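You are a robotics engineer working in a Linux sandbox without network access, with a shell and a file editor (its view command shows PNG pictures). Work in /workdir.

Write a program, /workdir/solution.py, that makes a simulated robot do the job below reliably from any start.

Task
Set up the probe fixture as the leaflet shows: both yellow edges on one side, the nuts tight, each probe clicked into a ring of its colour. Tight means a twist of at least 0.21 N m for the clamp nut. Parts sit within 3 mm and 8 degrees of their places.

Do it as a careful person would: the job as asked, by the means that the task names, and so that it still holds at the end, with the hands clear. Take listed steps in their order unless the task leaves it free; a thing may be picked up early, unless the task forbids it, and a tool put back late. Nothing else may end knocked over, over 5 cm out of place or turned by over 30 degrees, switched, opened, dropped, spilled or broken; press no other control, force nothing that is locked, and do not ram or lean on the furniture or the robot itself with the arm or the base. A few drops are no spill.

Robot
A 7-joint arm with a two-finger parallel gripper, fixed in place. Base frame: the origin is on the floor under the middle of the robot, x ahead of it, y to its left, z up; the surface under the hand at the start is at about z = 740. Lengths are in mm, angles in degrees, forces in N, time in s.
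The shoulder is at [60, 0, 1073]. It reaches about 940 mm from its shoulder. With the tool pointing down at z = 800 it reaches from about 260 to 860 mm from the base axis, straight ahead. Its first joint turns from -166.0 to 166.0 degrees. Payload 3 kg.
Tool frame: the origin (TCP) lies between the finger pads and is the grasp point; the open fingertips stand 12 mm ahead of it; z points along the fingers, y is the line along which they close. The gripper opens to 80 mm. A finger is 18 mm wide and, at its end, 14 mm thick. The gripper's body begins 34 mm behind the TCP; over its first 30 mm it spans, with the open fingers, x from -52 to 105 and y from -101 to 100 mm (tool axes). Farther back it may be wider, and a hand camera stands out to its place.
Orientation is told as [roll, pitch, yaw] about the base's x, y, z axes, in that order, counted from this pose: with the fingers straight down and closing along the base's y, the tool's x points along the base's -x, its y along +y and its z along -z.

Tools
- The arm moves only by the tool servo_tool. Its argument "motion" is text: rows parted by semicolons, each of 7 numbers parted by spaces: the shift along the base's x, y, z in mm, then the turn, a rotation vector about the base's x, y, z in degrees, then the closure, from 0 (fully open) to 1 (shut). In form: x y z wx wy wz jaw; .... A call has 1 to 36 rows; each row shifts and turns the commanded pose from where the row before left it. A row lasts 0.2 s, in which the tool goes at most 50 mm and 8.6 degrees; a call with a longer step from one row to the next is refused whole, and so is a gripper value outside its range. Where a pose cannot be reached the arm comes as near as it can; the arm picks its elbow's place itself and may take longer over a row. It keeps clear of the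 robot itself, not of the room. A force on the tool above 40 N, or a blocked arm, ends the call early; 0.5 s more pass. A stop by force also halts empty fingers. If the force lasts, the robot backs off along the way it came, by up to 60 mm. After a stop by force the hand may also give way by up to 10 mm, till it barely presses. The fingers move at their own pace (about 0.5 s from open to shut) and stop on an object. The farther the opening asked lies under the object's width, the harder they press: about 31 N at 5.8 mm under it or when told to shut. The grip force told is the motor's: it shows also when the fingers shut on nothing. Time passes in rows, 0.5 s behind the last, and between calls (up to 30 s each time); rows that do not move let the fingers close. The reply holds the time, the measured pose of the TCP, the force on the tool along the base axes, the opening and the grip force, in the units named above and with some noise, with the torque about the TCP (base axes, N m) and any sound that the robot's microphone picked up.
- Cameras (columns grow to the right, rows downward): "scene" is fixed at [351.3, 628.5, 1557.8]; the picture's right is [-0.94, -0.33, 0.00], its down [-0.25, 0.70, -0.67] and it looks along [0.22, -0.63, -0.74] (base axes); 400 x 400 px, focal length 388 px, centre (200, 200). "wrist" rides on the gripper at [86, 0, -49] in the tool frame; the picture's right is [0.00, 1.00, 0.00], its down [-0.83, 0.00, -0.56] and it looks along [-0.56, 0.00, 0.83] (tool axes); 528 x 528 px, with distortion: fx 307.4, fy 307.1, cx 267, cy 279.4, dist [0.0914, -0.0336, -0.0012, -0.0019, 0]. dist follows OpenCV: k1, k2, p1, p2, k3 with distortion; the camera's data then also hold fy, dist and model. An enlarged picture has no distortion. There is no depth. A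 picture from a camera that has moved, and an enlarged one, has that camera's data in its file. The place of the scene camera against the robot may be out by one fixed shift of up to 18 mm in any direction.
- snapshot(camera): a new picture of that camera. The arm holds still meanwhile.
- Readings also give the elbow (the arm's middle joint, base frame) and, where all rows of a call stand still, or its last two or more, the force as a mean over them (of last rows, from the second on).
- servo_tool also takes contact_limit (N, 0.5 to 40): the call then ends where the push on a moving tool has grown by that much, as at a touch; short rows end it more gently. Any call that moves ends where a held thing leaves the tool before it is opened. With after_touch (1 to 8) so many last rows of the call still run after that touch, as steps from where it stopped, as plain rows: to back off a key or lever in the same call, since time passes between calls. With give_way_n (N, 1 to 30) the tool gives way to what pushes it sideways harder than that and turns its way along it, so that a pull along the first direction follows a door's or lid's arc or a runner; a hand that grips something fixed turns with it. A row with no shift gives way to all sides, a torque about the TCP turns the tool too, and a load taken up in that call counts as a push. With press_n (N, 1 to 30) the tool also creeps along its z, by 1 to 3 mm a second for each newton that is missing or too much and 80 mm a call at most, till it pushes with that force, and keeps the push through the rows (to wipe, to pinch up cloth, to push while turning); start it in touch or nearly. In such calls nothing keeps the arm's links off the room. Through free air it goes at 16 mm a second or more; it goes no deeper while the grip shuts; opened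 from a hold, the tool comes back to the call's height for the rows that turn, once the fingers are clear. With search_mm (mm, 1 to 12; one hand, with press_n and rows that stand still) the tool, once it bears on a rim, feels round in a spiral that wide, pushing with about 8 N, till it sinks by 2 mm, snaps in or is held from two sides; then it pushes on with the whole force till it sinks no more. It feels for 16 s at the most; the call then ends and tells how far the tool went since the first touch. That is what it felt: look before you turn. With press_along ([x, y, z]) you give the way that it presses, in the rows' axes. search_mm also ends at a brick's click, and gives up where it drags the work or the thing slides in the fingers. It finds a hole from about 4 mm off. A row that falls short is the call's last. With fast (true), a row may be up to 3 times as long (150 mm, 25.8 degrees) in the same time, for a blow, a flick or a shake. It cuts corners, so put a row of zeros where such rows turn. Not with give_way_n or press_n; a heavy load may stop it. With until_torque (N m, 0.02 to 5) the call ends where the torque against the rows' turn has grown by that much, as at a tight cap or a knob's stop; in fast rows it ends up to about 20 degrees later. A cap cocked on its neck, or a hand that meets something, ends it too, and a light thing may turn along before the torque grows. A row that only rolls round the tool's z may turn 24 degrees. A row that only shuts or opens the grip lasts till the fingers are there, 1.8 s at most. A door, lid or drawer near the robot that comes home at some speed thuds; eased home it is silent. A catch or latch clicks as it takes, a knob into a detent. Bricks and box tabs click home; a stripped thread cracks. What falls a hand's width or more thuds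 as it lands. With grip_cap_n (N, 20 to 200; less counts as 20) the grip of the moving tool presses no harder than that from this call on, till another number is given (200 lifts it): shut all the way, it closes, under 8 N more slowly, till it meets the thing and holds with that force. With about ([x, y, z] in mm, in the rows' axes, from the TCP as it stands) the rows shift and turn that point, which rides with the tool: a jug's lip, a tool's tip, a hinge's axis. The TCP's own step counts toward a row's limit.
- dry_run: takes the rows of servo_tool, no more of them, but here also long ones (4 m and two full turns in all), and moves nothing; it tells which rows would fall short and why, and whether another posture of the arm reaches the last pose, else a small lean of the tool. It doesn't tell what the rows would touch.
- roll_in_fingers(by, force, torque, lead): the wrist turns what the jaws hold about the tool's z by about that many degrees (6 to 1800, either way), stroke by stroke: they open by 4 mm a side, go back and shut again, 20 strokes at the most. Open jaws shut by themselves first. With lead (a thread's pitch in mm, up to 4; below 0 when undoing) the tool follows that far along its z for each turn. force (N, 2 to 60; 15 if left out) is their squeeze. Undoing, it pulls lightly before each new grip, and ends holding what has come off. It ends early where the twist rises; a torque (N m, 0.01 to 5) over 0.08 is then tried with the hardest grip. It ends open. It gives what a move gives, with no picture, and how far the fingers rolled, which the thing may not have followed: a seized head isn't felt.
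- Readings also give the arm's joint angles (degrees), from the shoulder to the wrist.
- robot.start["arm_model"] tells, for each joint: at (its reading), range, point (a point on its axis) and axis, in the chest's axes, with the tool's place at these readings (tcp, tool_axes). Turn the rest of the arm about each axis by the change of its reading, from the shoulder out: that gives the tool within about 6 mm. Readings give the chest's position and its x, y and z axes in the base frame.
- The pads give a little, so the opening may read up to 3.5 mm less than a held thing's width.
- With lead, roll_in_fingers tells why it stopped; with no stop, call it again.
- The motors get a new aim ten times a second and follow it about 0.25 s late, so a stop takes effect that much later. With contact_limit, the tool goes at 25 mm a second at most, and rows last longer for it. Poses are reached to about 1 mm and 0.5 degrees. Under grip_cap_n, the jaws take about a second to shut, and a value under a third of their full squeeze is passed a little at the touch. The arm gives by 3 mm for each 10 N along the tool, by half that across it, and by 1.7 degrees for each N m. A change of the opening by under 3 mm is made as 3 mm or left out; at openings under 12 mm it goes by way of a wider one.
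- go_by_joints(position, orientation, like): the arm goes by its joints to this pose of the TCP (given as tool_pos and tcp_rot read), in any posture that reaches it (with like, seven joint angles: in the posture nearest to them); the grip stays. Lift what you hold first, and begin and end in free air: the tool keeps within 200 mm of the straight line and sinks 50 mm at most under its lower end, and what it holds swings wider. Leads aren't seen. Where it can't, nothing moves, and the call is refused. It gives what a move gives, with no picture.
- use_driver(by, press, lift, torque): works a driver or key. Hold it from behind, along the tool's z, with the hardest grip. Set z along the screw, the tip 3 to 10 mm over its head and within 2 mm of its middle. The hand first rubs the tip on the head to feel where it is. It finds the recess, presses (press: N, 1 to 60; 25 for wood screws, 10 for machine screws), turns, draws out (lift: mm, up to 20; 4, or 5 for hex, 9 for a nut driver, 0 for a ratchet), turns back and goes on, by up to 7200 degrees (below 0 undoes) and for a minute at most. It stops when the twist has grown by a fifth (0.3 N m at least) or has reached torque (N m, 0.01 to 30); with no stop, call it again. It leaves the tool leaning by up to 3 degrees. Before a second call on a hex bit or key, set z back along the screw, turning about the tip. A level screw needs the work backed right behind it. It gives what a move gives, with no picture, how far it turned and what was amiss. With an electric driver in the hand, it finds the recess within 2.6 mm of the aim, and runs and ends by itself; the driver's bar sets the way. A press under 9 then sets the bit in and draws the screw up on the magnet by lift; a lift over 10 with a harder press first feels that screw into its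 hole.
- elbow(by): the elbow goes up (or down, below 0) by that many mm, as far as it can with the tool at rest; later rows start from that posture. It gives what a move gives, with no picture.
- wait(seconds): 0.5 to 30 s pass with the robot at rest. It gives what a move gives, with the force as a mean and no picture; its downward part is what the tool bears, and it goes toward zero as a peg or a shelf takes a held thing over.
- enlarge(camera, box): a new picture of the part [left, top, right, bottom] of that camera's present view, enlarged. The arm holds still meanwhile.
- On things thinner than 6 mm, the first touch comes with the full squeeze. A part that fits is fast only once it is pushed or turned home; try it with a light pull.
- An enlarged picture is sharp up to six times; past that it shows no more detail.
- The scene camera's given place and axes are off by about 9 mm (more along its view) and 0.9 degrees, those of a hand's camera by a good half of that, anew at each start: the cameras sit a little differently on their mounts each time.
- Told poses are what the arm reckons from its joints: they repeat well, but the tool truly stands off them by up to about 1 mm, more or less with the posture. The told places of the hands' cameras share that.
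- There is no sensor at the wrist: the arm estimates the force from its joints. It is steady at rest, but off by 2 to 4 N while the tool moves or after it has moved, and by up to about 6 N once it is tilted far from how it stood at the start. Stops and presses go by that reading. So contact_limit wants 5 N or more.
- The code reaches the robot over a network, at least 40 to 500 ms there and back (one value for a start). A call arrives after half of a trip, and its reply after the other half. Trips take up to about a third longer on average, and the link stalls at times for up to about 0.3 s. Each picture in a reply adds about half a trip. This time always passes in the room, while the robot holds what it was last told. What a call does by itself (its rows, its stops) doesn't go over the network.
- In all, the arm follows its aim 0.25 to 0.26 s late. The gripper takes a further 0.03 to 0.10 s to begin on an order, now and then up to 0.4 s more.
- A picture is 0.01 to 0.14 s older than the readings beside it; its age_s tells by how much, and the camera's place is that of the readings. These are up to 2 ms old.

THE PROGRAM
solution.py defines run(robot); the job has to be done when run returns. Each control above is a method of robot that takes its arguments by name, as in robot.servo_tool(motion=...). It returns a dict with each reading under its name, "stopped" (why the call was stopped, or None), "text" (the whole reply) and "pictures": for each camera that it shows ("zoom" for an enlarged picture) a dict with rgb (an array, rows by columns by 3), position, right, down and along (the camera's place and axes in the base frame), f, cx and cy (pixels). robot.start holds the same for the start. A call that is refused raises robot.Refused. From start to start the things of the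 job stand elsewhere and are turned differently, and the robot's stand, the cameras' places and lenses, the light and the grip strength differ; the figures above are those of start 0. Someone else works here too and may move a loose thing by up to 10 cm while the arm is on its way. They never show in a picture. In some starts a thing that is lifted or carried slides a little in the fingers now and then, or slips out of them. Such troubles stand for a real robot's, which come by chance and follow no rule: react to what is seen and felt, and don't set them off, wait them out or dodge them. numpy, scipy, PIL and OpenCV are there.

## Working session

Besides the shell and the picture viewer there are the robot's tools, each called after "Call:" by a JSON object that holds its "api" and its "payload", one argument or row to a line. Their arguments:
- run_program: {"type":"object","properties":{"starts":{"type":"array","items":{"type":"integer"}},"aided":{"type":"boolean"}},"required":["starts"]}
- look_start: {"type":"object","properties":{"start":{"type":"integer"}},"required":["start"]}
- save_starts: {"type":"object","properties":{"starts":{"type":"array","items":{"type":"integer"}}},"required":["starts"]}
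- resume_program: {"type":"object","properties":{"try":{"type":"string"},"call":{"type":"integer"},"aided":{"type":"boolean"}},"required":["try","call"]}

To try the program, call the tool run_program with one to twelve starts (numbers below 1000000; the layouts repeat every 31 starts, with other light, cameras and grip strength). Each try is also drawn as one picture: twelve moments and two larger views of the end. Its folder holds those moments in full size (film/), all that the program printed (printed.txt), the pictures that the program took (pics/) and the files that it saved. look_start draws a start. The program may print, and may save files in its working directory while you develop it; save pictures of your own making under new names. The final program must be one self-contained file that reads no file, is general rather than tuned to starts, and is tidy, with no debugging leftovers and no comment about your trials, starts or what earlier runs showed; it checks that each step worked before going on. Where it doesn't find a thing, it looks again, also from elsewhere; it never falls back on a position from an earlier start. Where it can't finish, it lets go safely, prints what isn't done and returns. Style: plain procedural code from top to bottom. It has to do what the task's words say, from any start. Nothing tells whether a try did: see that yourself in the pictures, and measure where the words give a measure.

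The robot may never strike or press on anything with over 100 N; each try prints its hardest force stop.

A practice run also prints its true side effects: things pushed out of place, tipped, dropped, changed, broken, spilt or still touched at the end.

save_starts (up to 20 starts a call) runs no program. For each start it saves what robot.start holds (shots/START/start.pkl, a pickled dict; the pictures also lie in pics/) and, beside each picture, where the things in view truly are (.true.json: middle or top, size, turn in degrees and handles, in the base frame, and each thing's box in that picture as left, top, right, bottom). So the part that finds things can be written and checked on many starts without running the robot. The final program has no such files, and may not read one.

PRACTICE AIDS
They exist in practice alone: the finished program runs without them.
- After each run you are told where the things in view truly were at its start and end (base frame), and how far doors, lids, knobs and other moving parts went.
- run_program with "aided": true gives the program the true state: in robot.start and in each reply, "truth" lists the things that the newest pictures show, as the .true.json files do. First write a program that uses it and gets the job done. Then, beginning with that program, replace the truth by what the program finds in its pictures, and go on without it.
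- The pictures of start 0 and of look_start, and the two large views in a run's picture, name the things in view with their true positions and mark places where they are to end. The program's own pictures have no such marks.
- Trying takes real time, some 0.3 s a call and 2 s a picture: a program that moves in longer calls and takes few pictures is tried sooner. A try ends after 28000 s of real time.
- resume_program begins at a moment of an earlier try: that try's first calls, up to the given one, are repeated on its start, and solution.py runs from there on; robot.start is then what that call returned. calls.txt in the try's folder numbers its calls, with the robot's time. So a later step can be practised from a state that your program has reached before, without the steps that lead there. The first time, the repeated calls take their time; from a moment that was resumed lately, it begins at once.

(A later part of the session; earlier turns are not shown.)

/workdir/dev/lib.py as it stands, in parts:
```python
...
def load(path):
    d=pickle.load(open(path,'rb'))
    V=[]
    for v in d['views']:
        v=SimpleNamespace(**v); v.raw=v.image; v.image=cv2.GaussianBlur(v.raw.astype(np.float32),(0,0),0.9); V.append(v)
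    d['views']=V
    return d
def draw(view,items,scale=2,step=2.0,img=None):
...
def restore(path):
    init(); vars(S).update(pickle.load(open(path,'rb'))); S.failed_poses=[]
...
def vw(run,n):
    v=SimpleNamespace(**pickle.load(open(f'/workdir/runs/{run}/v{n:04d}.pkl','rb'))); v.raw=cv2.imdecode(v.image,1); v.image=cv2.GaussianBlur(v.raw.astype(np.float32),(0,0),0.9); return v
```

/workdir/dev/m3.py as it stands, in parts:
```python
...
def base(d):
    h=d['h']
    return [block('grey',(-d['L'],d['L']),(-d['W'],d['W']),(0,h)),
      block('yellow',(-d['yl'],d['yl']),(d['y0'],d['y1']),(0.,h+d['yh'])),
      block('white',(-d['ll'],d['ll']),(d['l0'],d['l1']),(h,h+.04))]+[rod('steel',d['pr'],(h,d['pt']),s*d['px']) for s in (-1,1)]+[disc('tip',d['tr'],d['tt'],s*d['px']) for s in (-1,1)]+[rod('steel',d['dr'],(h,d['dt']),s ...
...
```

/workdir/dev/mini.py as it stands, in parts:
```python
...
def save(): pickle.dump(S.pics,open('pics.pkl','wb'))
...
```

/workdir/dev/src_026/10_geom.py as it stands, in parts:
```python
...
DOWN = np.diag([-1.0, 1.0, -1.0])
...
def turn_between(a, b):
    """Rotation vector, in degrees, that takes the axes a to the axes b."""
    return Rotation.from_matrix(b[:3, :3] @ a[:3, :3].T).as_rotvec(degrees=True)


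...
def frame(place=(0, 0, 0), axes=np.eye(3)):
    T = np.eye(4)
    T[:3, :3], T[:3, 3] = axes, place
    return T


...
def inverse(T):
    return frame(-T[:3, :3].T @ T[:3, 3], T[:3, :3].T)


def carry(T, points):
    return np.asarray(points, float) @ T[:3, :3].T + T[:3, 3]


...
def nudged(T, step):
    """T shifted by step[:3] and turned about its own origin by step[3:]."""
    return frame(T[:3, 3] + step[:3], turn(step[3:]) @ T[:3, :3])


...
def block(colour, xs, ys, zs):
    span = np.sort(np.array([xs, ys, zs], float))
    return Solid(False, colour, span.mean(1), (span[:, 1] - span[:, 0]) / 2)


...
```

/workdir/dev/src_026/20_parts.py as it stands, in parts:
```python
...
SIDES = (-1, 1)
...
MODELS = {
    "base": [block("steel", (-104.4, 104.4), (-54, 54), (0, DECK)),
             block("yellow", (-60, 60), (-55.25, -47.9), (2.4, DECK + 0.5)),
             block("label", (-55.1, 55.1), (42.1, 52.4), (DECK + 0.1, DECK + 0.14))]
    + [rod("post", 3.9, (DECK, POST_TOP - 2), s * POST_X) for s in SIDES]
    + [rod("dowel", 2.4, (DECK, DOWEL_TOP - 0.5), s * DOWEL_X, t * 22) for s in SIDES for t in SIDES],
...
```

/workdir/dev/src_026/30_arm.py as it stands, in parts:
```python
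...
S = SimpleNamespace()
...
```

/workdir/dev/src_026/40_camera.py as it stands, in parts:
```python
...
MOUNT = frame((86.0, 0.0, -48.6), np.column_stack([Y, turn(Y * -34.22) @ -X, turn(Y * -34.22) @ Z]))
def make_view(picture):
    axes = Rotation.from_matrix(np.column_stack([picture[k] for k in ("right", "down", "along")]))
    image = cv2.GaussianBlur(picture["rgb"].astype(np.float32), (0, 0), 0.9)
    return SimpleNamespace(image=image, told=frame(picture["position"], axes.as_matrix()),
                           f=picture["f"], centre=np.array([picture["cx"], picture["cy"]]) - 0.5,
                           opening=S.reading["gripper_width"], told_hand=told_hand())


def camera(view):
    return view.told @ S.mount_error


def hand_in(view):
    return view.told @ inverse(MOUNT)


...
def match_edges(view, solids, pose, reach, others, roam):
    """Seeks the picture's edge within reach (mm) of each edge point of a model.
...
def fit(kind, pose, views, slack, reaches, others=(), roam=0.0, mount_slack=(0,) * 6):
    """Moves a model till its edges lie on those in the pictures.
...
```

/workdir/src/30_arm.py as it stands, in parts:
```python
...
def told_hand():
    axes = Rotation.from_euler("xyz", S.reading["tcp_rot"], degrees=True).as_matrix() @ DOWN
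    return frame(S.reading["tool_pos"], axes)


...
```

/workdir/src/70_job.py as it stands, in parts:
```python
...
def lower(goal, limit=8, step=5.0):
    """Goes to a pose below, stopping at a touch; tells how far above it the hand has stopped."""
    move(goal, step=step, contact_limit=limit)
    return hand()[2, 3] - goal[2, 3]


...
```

View /tmp/m.png

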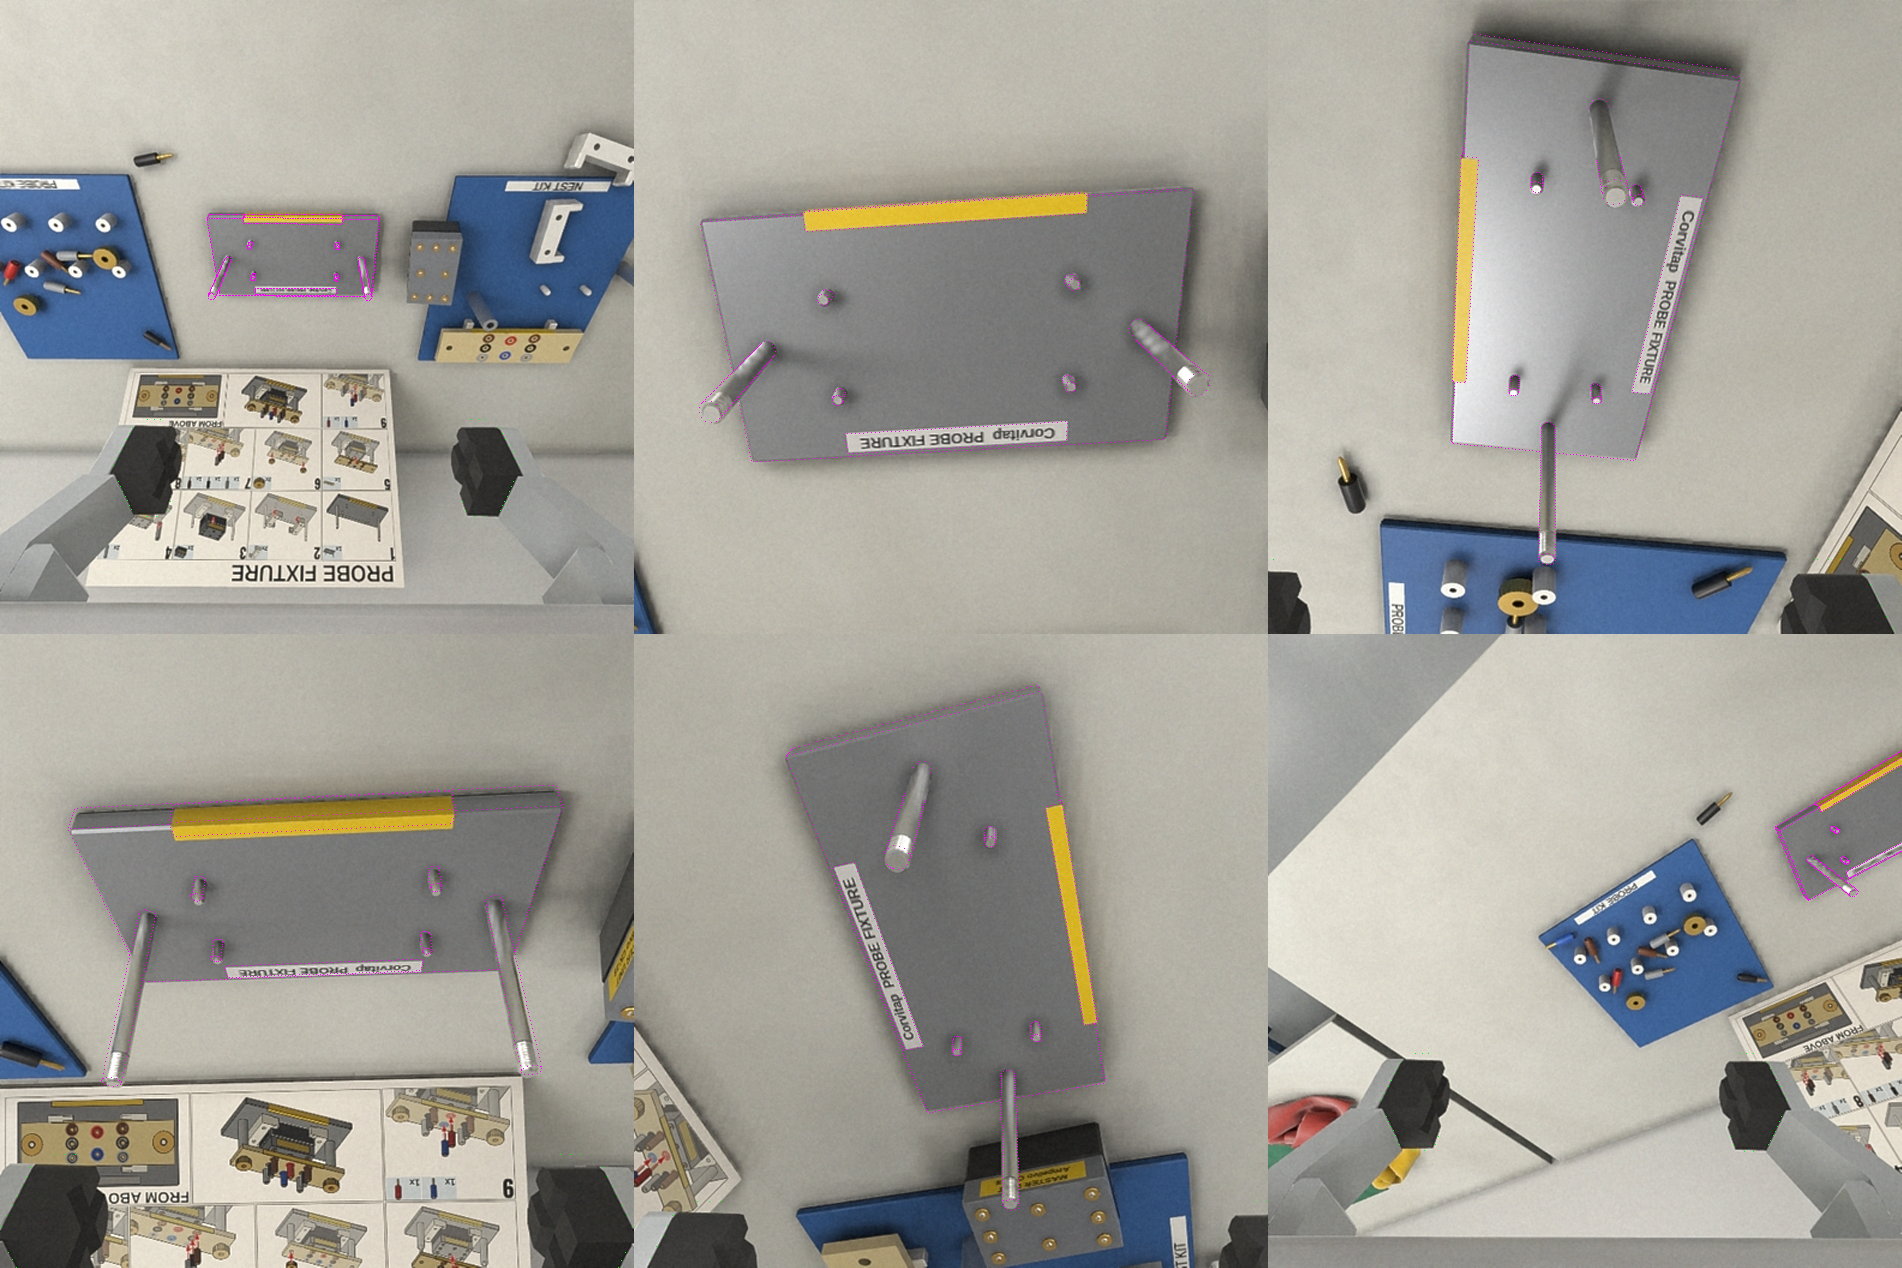

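```bash
cd /workdir && ls shots | tr '\n' ' '; python - <<'E'
import json,glob
for s in (0,10,12,16):
    f=glob.glob(f'shots/{s}/pics/*scene*.true.json')
    if not f: continue
    d=json.load(open(f[0]))
    for t in (d if isinstance(d,list) else d.get('things',d)):
        if 'base' in json.dumps(t).lower()[:80]: print(s,t)
E
cat > dev/t35.py <<'E'
exec(open('/workdir/dev/lib.py').read())
for run,ns in (('027_start10',(3,6,9,12,15)),('027_start12',None),('027_start16',None)):
    restore(sorted(glob.glob(f'runs/{run}/s*.pkl'))[0]); B=S.base.pose; M=S.mount_error
    ns=ns or sorted(int(f[-8:-4]) for f in glob.glob(f'runs/{run}/v*.pkl'))[:5]
    W=[vw(run,k) for k in ns]; print(run,[round(v.f,1) for v in W],S.lens['f'],S.lens.get('fy'),S.lens.get('dist'),B[:3,3],M[:3,3])
    for k in (0.97,0.98,0.99,1,1.01,1.02):
        V=[SimpleNamespace(**{**vars(v),'f':v.f*k}) for v in W]
        S.mount_error=M; p=B
        for roam, reaches in ((5, [3, 2]), (0, [2, 1.5, 1, 1]),(0, [2, 1.5, 1, 1])):
            p,s=fit('base',p,V[1:],[8,8,8,0,0,2],reaches,roam=roam,mount_slack=[6,6,10,.5,.5,.5])
        print(k,round(s,2),p[:3,3],S.mount_error[:3,3],turn_between(np.eye(4),S.mount_error))
E
python dev/t35.py
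```

```text
0 1 10 11 12 13 14 15 16 17 18 19 2 20 21 22 23 24 25 26 27 28 29 3 30 4 5 6 7 8 9 027_start10 [321.5, 589.6, 561.5, 500.9, 551.7] 307.4 307.1 [ 0.09 -0.03 -0.   -0.    0.  ] [526.52 418.87 734.96] [  0.67   5.61 -12.93]
0.97 0.8 [526.3  418.63 740.87] [ -0.41   5.91 -10.17] [-0.57  0.15 -0.29]
0.98 0.8 [526.29 418.67 740.63] [ -0.3    5.96 -12.91] [-0.53  0.12 -0.25]
0.99 0.81 [526.29 418.7  740.34] [ -0.18   5.92 -15.63] [-0.5   0.1  -0.22]
1 0.81 [526.29 418.73 740.08] [ -0.14   5.9  -18.35] [-0.48  0.09 -0.2 ]
1.01 0.8 [526.28 418.74 739.85] [ -0.22   5.92 -21.08] [-0.44  0.1  -0.2 ]
1.02 0.8 [526.29 418.78 739.72] [ -0.29   6.18 -23.8 ] [-0.38  0.12 -0.2 ]
027_start12 [321.5, 577.7, 544.0, 512.9, 578.5] 307.4 307.1 [ 0.09 -0.03 -0.   -0.    0.  ] [419.36 526.49 740.  ] [-2.73  1.05 10.  ]
0.97 0.78 [419.2  526.44 741.71] [-2.43  2.36 16.43] [-0.35  0.06 -0.18]
0.98 0.79 [419.26 526.45 741.45] [-2.45  2.39 14.03] [-0.31  0.06 -0.19]
0.99 0.79 [419.31 526.47 741.28] [-2.39  2.57 11.56] [-0.26  0.04 -0.18]
1 0.79 [419.35 526.48 740.99] [-2.59  2.53  9.15] [-0.23  0.08 -0.21]
1.01 0.79 [419.38 526.49 740.82] [-2.59  2.79  6.66] [-0.17  0.07 -0.22]
1.02 0.78 [419.39 526.5  740.76] [-2.52  3.17  4.08] [-0.09  0.05 -0.21]
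027_start16 [321.5, 579.5, 574.4, 511.4, 544.7] 307.4 307.1 [ 0.09 -0.03 -0.   -0.    0.  ] [619.47 -73.91 739.82] [ 2.53  2.08 -1.5 ]
0.97 0.77 [619.35 -74.04 741.06] [1.29 2.91 5.84] [-0.47  0.28  0.52]
0.98 0.77 [619.38 -74.04 740.94] [1.06 3.13 3.13] [-0.42  0.33  0.49]
0.99 0.78 [619.42 -74.02 740.78] [0.91 3.27 0.49] [-0.38  0.36  0.48]
1 0.78 [619.45 -73.99 740.58] [ 1.07  3.31 -2.13] [-0.35  0.32  0.5 ]
1.01 0.78 [619.47 -73.94 740.48] [ 1.15  3.61 -4.81] [-0.29  0.31  0.5 ]
1.02 0.78 [619.5  -73.91 740.48] [ 1.21  4.15 -7.52] [-0.2   0.3   0.49]
```

```bash
cd /workdir && ls runs | tr '\n' ' '; cat > dev/t35.py <<'E'
exec(open('/workdir/dev/lib.py').read())
for d in sorted(glob.glob('runs/02[3-7]_start*')):
    run=os.path.basename(d)
    if not glob.glob(f'runs/{run}/s*.pkl'): continue
    restore(sorted(glob.glob(f'runs/{run}/s*.pkl'))[0]); B=S.base.pose; M=S.mount_error
    ns=sorted(int(f[-8:-4]) for f in glob.glob(f'runs/{run}/v*.pkl'))[:5]
    if len(ns)<5: continue
    W=[vw(run,k) for k in ns]
    S.mount_error=M; p=B
    for roam, reaches in ((5, [3, 2]), (0, [2, 1.5, 1, 1]),(0, [2, 1.5, 1, 1])):
        p,s=fit('base',p,W[1:],[8,8,8,0,0,2],reaches,roam=roam,mount_slack=[6,6,10,.5,.5,.5])
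    m1=S.mount_error.copy()
    S.mount_error=frame(M[:3,3],m1[:3,:3])
    for r in (2,1,1): _,sp=fit("pads", hand_in(W[0]), [W[0]], [0] * 6, [r, .7, 0.7], mount_slack=[6, 6, 6, 0, 0, 0])
    print(run,round(S.lens['f'],1),round(W[0].f,1),W[0].opening,'base',round(s,2),round(p[2,3],1),m1[:3,3],turn_between(np.eye(4),m1),'pads',round(sp,2),S.mount_error[:3,3]-m1[:3,3])
E
python dev/t35.py
```

```text
020_start6 021_start0 021_start1 021_start4 021_start6 022_start1 022_start15 022_start21 022_start26 022_start28 022_start7 023_start0 023_start1 023_start21 023_start6 024_start0 024_start1 024_start12 024_start21 024_start25 024_start29 024_start4 024_start7 025_start0 025_start1 025_start12 025_start19 025_start21 025_start22 025_start23 025_start3 025_start4 025_start7 026_start0 026_start12 026_start2 026_start22 026_start23 026_start5 027_start10 027_start12 027_start14 027_start16 027_start17 027_start18 027_start5 027_start8 028_start8 Traceback (most recent call last):
  File "/workdir/dev/t35.py", line 6, in <module>
    ns=sorted(int(f[-8:-4]) for f in glob.glob(f'runs/{run}/v*.pkl'))[:5]
       ~~~~~~^^^^^^^^^^^^^^^^^^^^^^^^^^^^^^^^^^^^^^^^^^^^^^^^^^^^^^^^
  File "/workdir/dev/t35.py", line 6, in <genexpr>
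    ns=sorted(int(f[-8:-4]) for f in glob.glob(f'runs/{run}/v*.pkl'))[:5]
              ~~~^^^^^^^^^^
ValueError: invalid literal for int() with base 10: 'iews'
```

```bash
cd /workdir && sed -i "s#v\*.pkl#v[0-9]*.pkl#; s#/s\*.pkl#/s[0-9]*.pkl#g" dev/t35.py && python dev/t35.py
```

```text
026_start0 307.4 321.5 80.0 base 0.8 739.0 [ 0.6  -1.51 -1.23] [ 0.02  0.17 -0.16] pads 0.91 [ 0.31 -0.4  -0.24]
026_start12 307.4 321.5 80.0 base 0.78 741.2 [-2.24  2.88  9.03] [-0.21  0.04 -0.23] pads 0.9 [-0.36 -1.45  0.85]
026_start2 307.4 321.5 80.1 base 0.81 739.5 [-1.3   3.54  4.76] [ 0.47 -0.35  0.46] pads 0.9 [-1.2  -1.41  0.1 ]
026_start22 307.4 321.5 80.0 base 0.9 739.6 [ 2.81 -5.89 11.81] [-0.11 -0.23 -0.14] pads 0.84 [-1.    0.12 -0.06]
026_start23 307.4 321.5 80.0 base 0.79 739.2 [ 1.57 -0.48 -5.11] [-0.08 -0.16  0.45] pads 0.93 [ 0.43 -0.53 -0.21]
026_start5 307.4 321.5 80.0 base 0.81 739.8 [ 0.15  0.16 -2.77] [-0.13  0.2   0.25] pads 0.83 [ 0.23 -1.    0.18]
027_start10 307.4 321.5 80.0 base 0.81 740.1 [ -0.14   5.9  -18.35] [-0.48  0.09 -0.2 ] pads 0.92 [ 0.45 -0.9   5.7 ]
027_start12 307.4 321.5 80.0 base 0.79 741.0 [-2.59  2.53  9.15] [-0.23  0.08 -0.21] pads 0.84 [-0.05 -1.3   0.75]
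027_start14 307.4 321.5 80.0 base 0.81 740.6 [-3.84  3.26  0.67] [-0.36 -0.07 -0.24] pads 0.9 [-0.32 -1.47  0.97]
027_start16 307.4 321.5 80.0 base 0.78 740.6 [ 1.07  3.31 -2.13] [-0.35  0.32  0.5 ] pads 0.82 [ 0.83 -1.06  0.53]
027_start17 307.4 321.5 80.0 base 0.83 739.6 [5.76 1.28 6.75] [ 0.35  0.05 -0.07] pads 0.89 [-0.74 -0.54  0.35]
027_start18 307.4 321.5 80.0 base 0.81 739.4 [-1.32  6.59 -8.53] [ 0.05  0.46 -0.38] pads 0.92 [ 0.3  -0.5  -0.11]
027_start5 307.4 321.5 80.0 base 0.8 739.3 [ 0.27 -0.43 -2.36] [-0.18  0.15  0.29] pads 0.83 [ 0.23 -0.49 -0.2 ]
027_start8 307.4 321.5 80.0 base 0.86 739.8 [ -2.47  -3.18 -11.79] [-0.61  0.39 -0.04] pads 0.96 [-0.02 -0.53  0.43]
```

```bash
cd /workdir && cat > dev/t36.py <<'E'
exec(open('/workdir/dev/lib.py').read())
ims=[]
for run,M in (('027_start10',nudged(np.eye(4),np.r_[-.14,5.9-.8,-18.35,-.48,.09,-.2])),('027_start10',nudged(np.eye(4),np.r_[.3,5.,-12.65,-.48,.09,-.2])),('027_start8',nudged(np.eye(4),np.r_[-2.47,-3.7,-11.4,-.61,.39,-.04])),('027_start18',nudged(np.eye(4),np.r_[-1.,6.1,-8.6,.05,.46,-.38]))):
    restore(sorted(glob.glob(f'runs/{run}/s[0-9]*.pkl'))[0]); S.mount_error=M
    v=vw(run,3); im=draw(v,[('pads',hand_in(v),(255,0,0))],3.5,1.0)
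    ims.append(im[1100:1600]); print(v.told@inverse(v.told_hand@MOUNT))
Image.fromarray(np.vstack(ims)).save('/tmp/m.png')
E
python dev/t36.py
```

```text
[[ 1.    0.    0.   -1.53]
 [-0.    1.    0.    1.28]
 [-0.   -0.    1.   -3.12]
 [ 0.    0.    0.    1.  ]]
[[ 1.    0.    0.   -1.53]
 [-0.    1.    0.    1.28]
 [-0.   -0.    1.   -3.12]
 [ 0.    0.    0.    1.  ]]
[[ 1.   -0.   -0.   -0.48]
 [ 0.    1.   -0.    0.19]
 [ 0.    0.    1.   -0.13]
 [ 0.    0.    0.    1.  ]]
[[ 1.   -0.    0.   -0.16]
 [ 0.    1.   -0.   -2.19]
 [-0.    0.    1.   -0.12]
 [ 0.    0.    0.    1.  ]]
```

View /tmp/m.png

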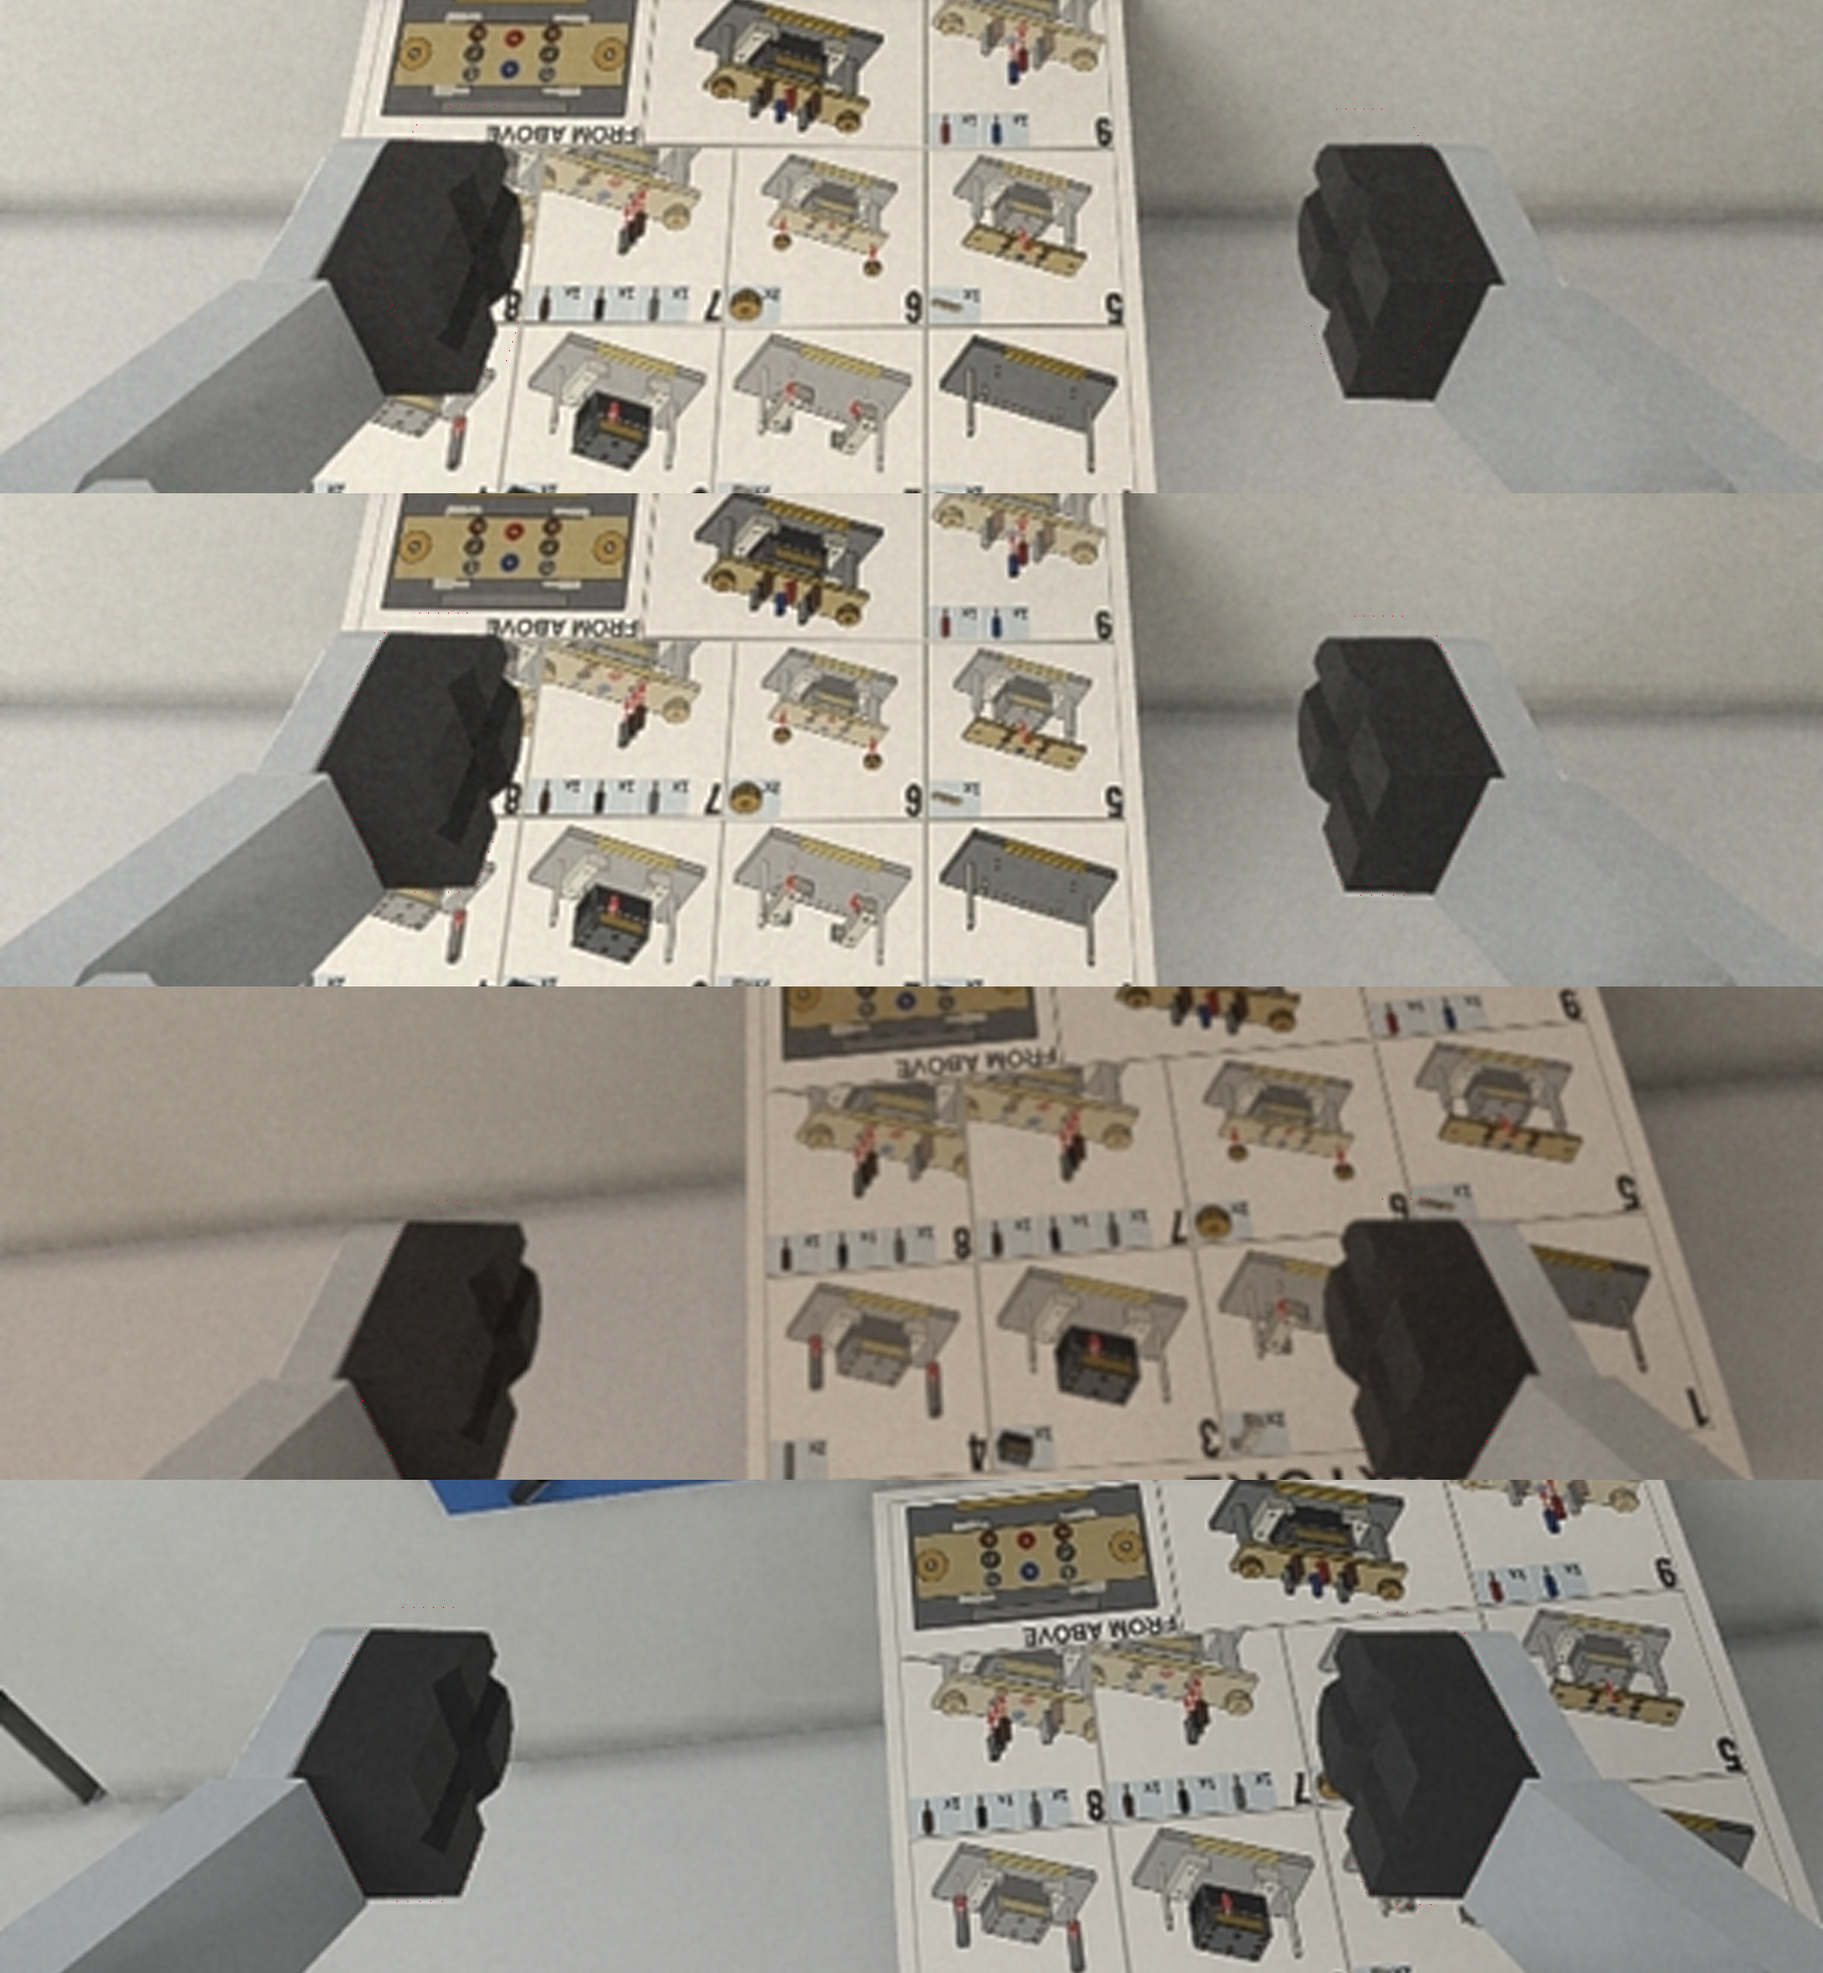

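```bash
cd /workdir && cat > dev/t37.py <<'E'
exec(open('/workdir/dev/lib.py').read())
for d in sorted(glob.glob('runs/02[67]_start*')):
    run=os.path.basename(d)
    Q=[]
    for f in sorted(glob.glob(f'{d}/v[0-9]*.pkl'))[:40]:
        v=SimpleNamespace(**pickle.load(open(f,'rb'))); q=inverse(v.told_hand@MOUNT)@v.told; Q.append(np.r_[q[:3,3],turn_between(np.eye(4),q)])
    print(run,np.mean(Q,0),np.std(Q,0))
for s in range(31):
    st=pickle.load(open(f'shots/{s}/start.pkl','rb')); p=st['pictures']['wrist']
    H=frame(st['tool_pos'],Rotation.from_euler('xyz',st['tcp_rot'],degrees=True).as_matrix()@DOWN)
    C=frame(p['position'],Rotation.from_matrix(np.column_stack([p[k] for k in ('right','down','along')])).as_matrix())
    q=inverse(H@MOUNT)@C; print(s,q[:3,3],turn_between(np.eye(4),q),p['f'],st['pictures']['scene']['f'])
E
python dev/t37.py
```

```text
026_start0 [-0.47  0.26  0.44  0.04  0.01 -0.02] [0.92 0.87 0.64 0.08 0.08 0.08]
026_start12 [ 0.74 -0.33 -0.14 -0.01 -0.   -0.02] [0.92 0.96 0.76 0.04 0.04 0.04]
026_start2 [ 0.48 -0.15 -0.07 -0.01 -0.02  0.  ] [0.72 0.65 0.63 0.05 0.08 0.06]
026_start22 [-0.66 -0.21 -0.13  0.03 -0.03  0.08] [0.94 0.97 0.56 0.07 0.08 0.09]
026_start23 [ 0.17 -0.42 -0.31  0.   -0.01  0.01] [0.97 0.74 0.54 0.08 0.09 0.07]
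026_start5 [ 0.49  0.14  0.18  0.01 -0.   -0.02] [0.76 0.9  0.73 0.06 0.06 0.05]
027_start10 [-0.49 -0.49  4.37  0.05  0.01 -0.03] [0.94 0.61 0.46 0.07 0.1  0.12]
027_start12 [ 0.71 -0.23 -0.15  0.01 -0.01 -0.01] [0.88 1.02 0.85 0.04 0.05 0.05]
027_start14 [-0.21  0.15  0.28  0.01  0.04  0.01] [0.94 0.75 0.51 0.09 0.09 0.07]
027_start16 [ 0.36  0.05  0.1  -0.01  0.02 -0.08] [0.86 0.96 0.64 0.08 0.11 0.09]
027_start17 [-0.18  0.15  0.2  -0.   -0.02  0.11] [0.9  0.71 0.44 0.15 0.11 0.09]
027_start18 [ 0.18 -0.46 -0.2   0.04  0.09 -0.06] [1.06 0.64 0.49 0.1  0.12 0.1 ]
027_start5 [ 0.44  0.25  0.21  0.01 -0.01 -0.02] [0.76 0.88 0.74 0.06 0.06 0.06]
027_start8 [ 0.38 -0.07 -0.04 -0.01  0.05 -0.02] [0.7  0.71 0.52 0.06 0.07 0.05]
0 [1.   1.12 0.82] [ 0.02 -0.02 -0.01] 307.4 388.3
1 [-0.38 -1.33 -0.66] [-0.07 -0.01  0.01] 307.4 395.0
2 [ 0.2  -1.17 -0.74] [-0.04  0.07  0.02] 307.4 549.5
3 [-1.11  0.39  0.5 ] [-0.07  0.01  0.02] 307.4 345.7
4 [-1.2  -0.11 -0.2 ] [ 0.07  0.   -0.02] 307.4 501.2
5 [ 1.4  -0.17 -0.11] [-0.03 -0.07 -0.01] 307.4 382.3
6 [-0.75  0.73  0.32] [-0.03  0.03 -0.04] 307.4 405.0
7 [-0.73  0.43  0.23] [-0.01 -0.07  0.04] 307.4 370.6
8 [ 0.6  -0.61 -0.53] [0.02 0.07 0.  ] 307.4 372.1
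9 [1.13 0.63 0.67] [-0.01 -0.08 -0.  ] 307.4 354.9
10 [-1.3   0.12  4.8 ] [ 0.12 -0.05 -0.13] 307.4 415.9
11 [0.85 0.29 0.26] [-0.   -0.    0.06] 307.4 388.8
12 [-0.5  -1.16 -0.79] [-0.05  0.01 -0.02] 307.4 549.5
13 [-0.05 -0.88 -0.84] [0.07 0.05 0.01] 307.4 509.3
14 [0.8  0.74 0.51] [ 0.11  0.07 -0.01] 307.4 378.8
15 [ 0.8  -0.98 -0.48] [ 0.01  0.03 -0.03] 307.4 369.0
16 [ 0.6  -0.69 -0.59] [-0.09  0.03 -0.12] 307.4 480.5
17 [0.15 1.05 0.95] [0.19 0.01 0.11] 307.4 549.5
18 [-1.12 -0.3  -0.09] [ 0.04 -0.01 -0.13] 307.4 472.7
19 [1.4  0.17 0.11] [0.09 0.03 0.02] 307.4 549.5
20 [-0.4  -0.74 -0.87] [-0.03  0.02 -0.08] 307.4 311.8
21 [0.3  1.57 0.71] [ 0.08 -0.04 -0.06] 307.4 387.3
22 [-1.3   0.58  0.39] [0.07 0.03 0.04] 307.4 419.6
23 [-0.5  -0.91 -0.62] [-0.   -0.02  0.02] 307.4 443.5
24 [ 0.45 -1.02 -0.81] [ 0.05  0.08 -0.04] 307.4 419.1
25 [1.   0.44 0.06] [0.09 0.08 0.02] 307.4 393.7
26 [0.96 0.73 0.55] [ 0.02 -0.02  0.06] 307.4 417.6
27 [1.16 0.55 0.61] [-0.03  0.04  0.03] 307.4 390.9
28 [-0.9   0.17  0.11] [-0.01  0.04 -0.07] 307.4 372.1
29 [-0.6  -0.8  -0.42] [ 0.02 -0.03  0.01] 307.4 377.3
30 [1.12 0.64 0.43] [ 0.04 -0.03  0.  ] 307.4 395.9
```

```bash
cd /workdir && cat > dev/t37.py <<'E'
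exec(open('/workdir/dev/lib.py').read())
for d in sorted(glob.glob('runs/02[67]_start*')):
    run=os.path.basename(d)
    V=[SimpleNamespace(**pickle.load(open(f,'rb'))) for f in sorted(glob.glob(f'{d}/v[0-9]*.pkl'))[:60]]
    out=[]
    for W in (V[:5],V[1:5],V[:12],V):
        A=np.vstack([np.hstack([np.eye(3),v.told[:3,2:3]]) for v in W]); b=np.concatenate([(hand_in(v)-v.told_hand)[:3,3] for v in W])
        x=np.linalg.lstsq(A,b,rcond=None)[0]; out.append((round(x[3],2),round((A@x-b).std(),2)))
    A=np.vstack([np.hstack([np.eye(3),v.told[:3,:3]]) for v in V]); x3=np.linalg.lstsq(A,b,rcond=None)[0]
    print(run,np.array(out).ravel(),x[:3],x3[3:])
E
python dev/t37.py
```

```text
026_start0 [-0.03  0.26  0.05  0.25  0.    0.27  0.13  0.28] [ 1.1   0.93 -0.14] [0.03 0.01 0.12]
026_start12 [-0.06  0.24 -0.09  0.25  0.17  0.28 -0.17  0.3 ] [-1.57 -0.37 -0.29] [ 0.07  0.25 -0.45]
026_start2 [-0.09  0.25 -0.1   0.26  0.14  0.26 -0.01  0.33] [-1.07  0.25 -0.04] [ 0.05  0.24 -0.3 ]
026_start22 [-0.18  0.15 -0.19  0.16  0.04  0.24 -0.1   0.34] [ 0.92 -1.24 -0.2 ] [-0.07  0.24 -0.39]
026_start23 [-0.39  0.23 -0.44  0.23 -0.13  0.36 -0.22  0.34] [-1.23 -0.3  -0.32] [-0.04  0.05 -0.29]
026_start5 [-0.04  0.1  -0.01  0.1   0.08  0.26 -0.1   0.25] [-0.52  1.3  -0.21] [ 0.11  0.17 -0.31]
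027_start10 [4.41 0.27 4.44 0.29 4.3  0.32 4.63 0.31] [ 0.14 -1.38 -0.1 ] [0.07 0.21 4.35]
027_start12 [-0.32  0.2  -0.32  0.21 -0.04  0.23 -0.04  0.26] [-1.58 -0.35 -0.16] [-0.05  0.34 -0.47]
027_start14 [-0.17  0.2  -0.14  0.21 -0.07  0.24 -0.09  0.29] [ 0.89  0.99 -0.17] [ 0.07  0.12 -0.24]
027_start16 [ 0.25  0.3   0.17  0.3  -0.    0.31  0.01  0.3 ] [-1.1   0.88 -0.03] [ 0.01  0.14 -0.17]
027_start17 [-0.21  0.17 -0.22  0.19  0.03  0.28 -0.06  0.3 ] [ 1.06  0.34 -0.14] [-0.1   0.28 -0.41]
027_start18 [-0.19  0.36 -0.2   0.4  -0.07  0.39  0.13  0.37] [-0.46 -1.33 -0.06] [0.17 0.09 0.02]
027_start5 [ 0.03  0.17  0.03  0.19  0.02  0.24 -0.11  0.27] [-0.51  1.28 -0.13] [ 0.06  0.4  -0.6 ]
027_start8 [0.07 0.11 0.1  0.08 0.05 0.29 0.1  0.29] [-0.93  0.82  0.13] [ 0.05  0.26 -0.26]
```

Call:
{"api": "save_starts", "payload": {
  "starts": [100,101,102,103,104,105,106,107,108,109,110,111,112,113,114,115,116,117,118,119]
}}

```text
shots/100: start.pkl, pics/000_scene.true.json, pics/000_wrist.true.json
shots/101: start.pkl, pics/000_scene.true.json, pics/000_wrist.true.json
shots/102: start.pkl, pics/000_scene.true.json, pics/000_wrist.true.json
shots/103: start.pkl, pics/000_scene.true.json, pics/000_wrist.true.json
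shots/104: start.pkl, pics/000_scene.true.json, pics/000_wrist.true.json
shots/105: start.pkl, pics/000_scene.true.json, pics/000_wrist.true.json
shots/106: start.pkl, pics/000_scene.true.json, pics/000_wrist.true.json
shots/107: start.pkl, pics/000_scene.true.json, pics/000_wrist.true.json
shots/108: start.pkl, pics/000_scene.true.json, pics/000_wrist.true.json
shots/109: start.pkl, pics/000_scene.true.json, pics/000_wrist.true.json
shots/110: start.pkl, pics/000_scene.true.json, pics/000_wrist.true.json
shots/111: start.pkl, pics/000_scene.true.json, pics/000_wrist.true.json
shots/112: start.pkl, pics/000_scene.true.json, pics/000_wrist.true.json
shots/113: start.pkl, pics/000_scene.true.json, pics/000_wrist.true.json
shots/114: start.pkl, pics/000_scene.true.json, pics/000_wrist.true.json
shots/115: start.pkl, pics/000_scene.true.json, pics/000_wrist.true.json
shots/116: start.pkl, pics/000_scene.true.json, pics/000_wrist.true.json
shots/117: start.pkl, pics/000_scene.true.json, pics/000_wrist.true.json
shots/118: start.pkl, pics/000_scene.true.json, pics/000_wrist.true.json
shots/119: start.pkl, pics/000_scene.true.json, pics/000_wrist.true.json
```

Call:
{"api": "save_starts", "payload": {
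  "starts": [120,121,122,123,124,125,126,127,128,129,130,131,132,133,134,135,136,137,138,139]
}}

```text
shots/120: start.pkl, pics/000_scene.true.json, pics/000_wrist.true.json
shots/121: start.pkl, pics/000_scene.true.json, pics/000_wrist.true.json
shots/122: start.pkl, pics/000_scene.true.json, pics/000_wrist.true.json
shots/123: start.pkl, pics/000_scene.true.json, pics/000_wrist.true.json
shots/124: start.pkl, pics/000_scene.true.json, pics/000_wrist.true.json
shots/125: start.pkl, pics/000_scene.true.json, pics/000_wrist.true.json
shots/126: start.pkl, pics/000_scene.true.json, pics/000_wrist.true.json
shots/127: start.pkl, pics/000_scene.true.json, pics/000_wrist.true.json
shots/128: start.pkl, pics/000_scene.true.json, pics/000_wrist.true.json
shots/129: start.pkl, pics/000_scene.true.json, pics/000_wrist.true.json
shots/130: start.pkl, pics/000_scene.true.json, pics/000_wrist.true.json
shots/131: start.pkl, pics/000_scene.true.json, pics/000_wrist.true.json
shots/132: start.pkl, pics/000_scene.true.json, pics/000_wrist.true.json
shots/133: start.pkl, pics/000_scene.true.json, pics/000_wrist.true.json
shots/134: start.pkl, pics/000_scene.true.json, pics/000_wrist.true.json
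shots/135: start.pkl, pics/000_scene.true.json, pics/000_wrist.true.json
shots/136: start.pkl, pics/000_scene.true.json, pics/000_wrist.true.json
shots/137: start.pkl, pics/000_scene.true.json, pics/000_wrist.true.json
shots/138: start.pkl, pics/000_scene.true.json, pics/000_wrist.true.json
shots/139: start.pkl, pics/000_scene.true.json, pics/000_wrist.true.json
```

```bash
cd /workdir && cat > dev/t38.py <<'E'
exec(open('/workdir/dev/lib.py').read())
res=[]
for s in [*range(31),*range(100,140)]:
    st=pickle.load(open(f'shots/{s}/start.pkl','rb')); p=st['pictures']['wrist']
    H=frame(st['tool_pos'],Rotation.from_euler('xyz',st['tcp_rot'],degrees=True).as_matrix()@DOWN)
    C=frame(p['position'],Rotation.from_matrix(np.column_stack([p[k] for k in ('right','down','along')])).as_matrix())
    q=inverse(H@MOUNT)@C; w=turn_between(np.eye(4),q)
    if np.linalg.norm(q[:3,3])>1.9 or np.abs(w).max()>.3 or abs(p['f']-307.4)>.1 or p['rgb'].shape[0]!=528: print(s,q[:3,3],w,p['f'],p['rgb'].shape)
    res.append((st['chest position'][2],st['gripper_width']))
print(np.min(res,0),np.max(res,0))
E
python dev/t38.py
```

```text
10 [-1.3   0.12  4.8 ] [ 0.12 -0.05 -0.13] 307.4 (528, 528, 3)
[1072.9   79.9] [1073.2   80.1]
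```

```bash
cd /workdir && cat > dev/t39.py <<'E'
exec(open('/workdir/dev/lib.py').read())
def start_view(s):
    st=pickle.load(open(f'shots/{s}/start.pkl','rb')); p=st['pictures']['wrist']; S.reading=st
    K=np.array([[p['f'],0,p['cx']-.5],[0,p['fy'],p['cy']-.5],[0,0,1]]); K2=K.copy(); K2[0,0]=K2[1,1]=321.5
    im=cv2.undistort(p['rgb'],K,np.array(p['dist']),None,K2)
    v=make_view({**p,'rgb':im,'f':321.5}); v.raw=im; return v
def pads(top):
    return [block("pad", xs, np.multiply(s, ys), zs) for s in SIDES for xs, ys, zs in (
        ((9, 9), (49.4, 49.4), (-4, 10)), ((9, 9), (42, 47.5), (top, top)), ((-9, -9), (41, 46), (-5.5, -5.5)),
        ((-7, 7), (48, 48), (-5.5, -5.5)), ((-9, -9), (40, 40), (-5, 0)))]
if __name__=='__main__':
  for run in ('026_start0','026_start22','027_start8','027_start18','027_start12'):
    restore(sorted(glob.glob(f'runs/{run}/s[0-9]*.pkl'))[0]); v=vw(run,3); M=S.mount_error
    pts,nrm,clear=match_edges(v,MODELS['pads'],hand_in(v),2.5,[],0)
    lens=camera(v); miss=np.sum((carry(hand_in(v),pts)-lens[:3,3])*(nrm@lens[:3,:3].T),1)
    print(run,len(pts),[(tuple(p.round(0)),round(m,1)) for p,m in zip(pts,miss)][::4] if run=='026_start0' else '')
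    sel=pts[:,2]>11.5; print(sel.sum(),miss[sel],clear[sel])
E
python dev/t39.py
```

```text
026_start0 88 [((np.float64(9.0), np.float64(-49.0), np.float64(-4.0)), np.float64(-0.0)), ((np.float64(9.0), np.float64(-49.0), np.float64(1.0)), np.float64(-0.0)), ((np.float64(9.0), np.float64(-49.0), np.float64(4.0)), np.float64(0.0)), ((np.float64(9.0), np.float64(-49.0), np.float64(8.0)), np.float64(0.1)), ((np.float64(9.0), np.float64(-45.0), np.float64(12.0)), np.float64(1.7)), ((np.float64(-9.0), np.float64(-46.0), np.float64(-6.0)), np.float64(-0.5)), ((np.float64(-9.0), np.float64(-42.0), np.float64(-6.0)), np.float64(-0.6)), ((np.float64(-4.0), np.float64(-48.0), np.float64(-6.0)), np.float64(-0.1)), ((np.float64(0.0), np.float64(-48.0), np.float64(-6.0)), np.float64(-0.1)), ((np.float64(4.0), np.float64(-48.0), np.float64(-6.0)), np.float64(-0.0)), ((np.float64(-9.0), np.float64(-40.0), np.float64(-4.0)), np.float64(-0.2)), ((np.float64(9.0), np.float64(49.0), np.float64(-4.0)), np.float64(-0.0)), ((np.float64(9.0), np.float64(49.0), np.float64(1.0)), np.float64(-0.0)), ((np.float64(9.0), np.float64(49.0), np.float64(4.0)), np.float64(-0.1)), ((np.float64(9.0), np.float64(49.0), np.float64(8.0)), np.float64(-0.0)), ((np.float64(9.0), np.float64(44.0), np.float64(12.0)), np.float64(-0.1)), ((np.float64(-9.0), np.float64(42.0), np.float64(-6.0)), np.float64(0.3)), ((np.float64(-9.0), np.float64(46.0), np.float64(-6.0)), np.float64(0.3)), ((np.float64(-4.0), np.float64(48.0), np.float64(-6.0)), np.float64(-0.0)), ((np.float64(0.0), np.float64(48.0), np.float64(-6.0)), np.float64(-0.0)), ((np.float64(4.0), np.float64(48.0), np.float64(-6.0)), np.float64(-0.0)), ((np.float64(-9.0), np.float64(40.0), np.float64(-4.0)), np.float64(0.4))]
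12 [ 1.67  1.68  1.68  1.68  1.69  1.69  1.52 -0.11 -0.1   1.42  1.42  1.42] [1. 1. 1. 1. 1. 1. 1. 1. 1. 1. 1. 1.]
026_start22 78 
12 [ 1.4   1.4   1.4   1.41  1.41  1.41  1.46  1.45  1.43 -1.06 -0.87  1.39] [1. 1. 1. 1. 1. 1. 1. 1. 1. 1. 1. 1.]
027_start8 88 
12 [ 1.7   1.7   1.71  1.72  1.72  1.74  1.87 -0.49 -0.48 -0.25 -0.11 -0.06] [1. 1. 1. 1. 1. 1. 1. 1. 1. 1. 1. 1.]
027_start18 88 
12 [ 1.94  1.96  1.99  2.06  2.1   2.11 -1.39 -1.12 -1.06  1.77  1.77  1.76] [1. 1. 1. 1. 1. 1. 1. 1. 1. 1. 1. 1.]
027_start12 88 
12 [1.65 1.66 1.67 1.67 1.67 1.67 1.56 1.58 1.58 1.56 1.56 1.55] [1. 1. 1. 1. 1. 1. 1. 1. 1. 1. 1. 1.]
```

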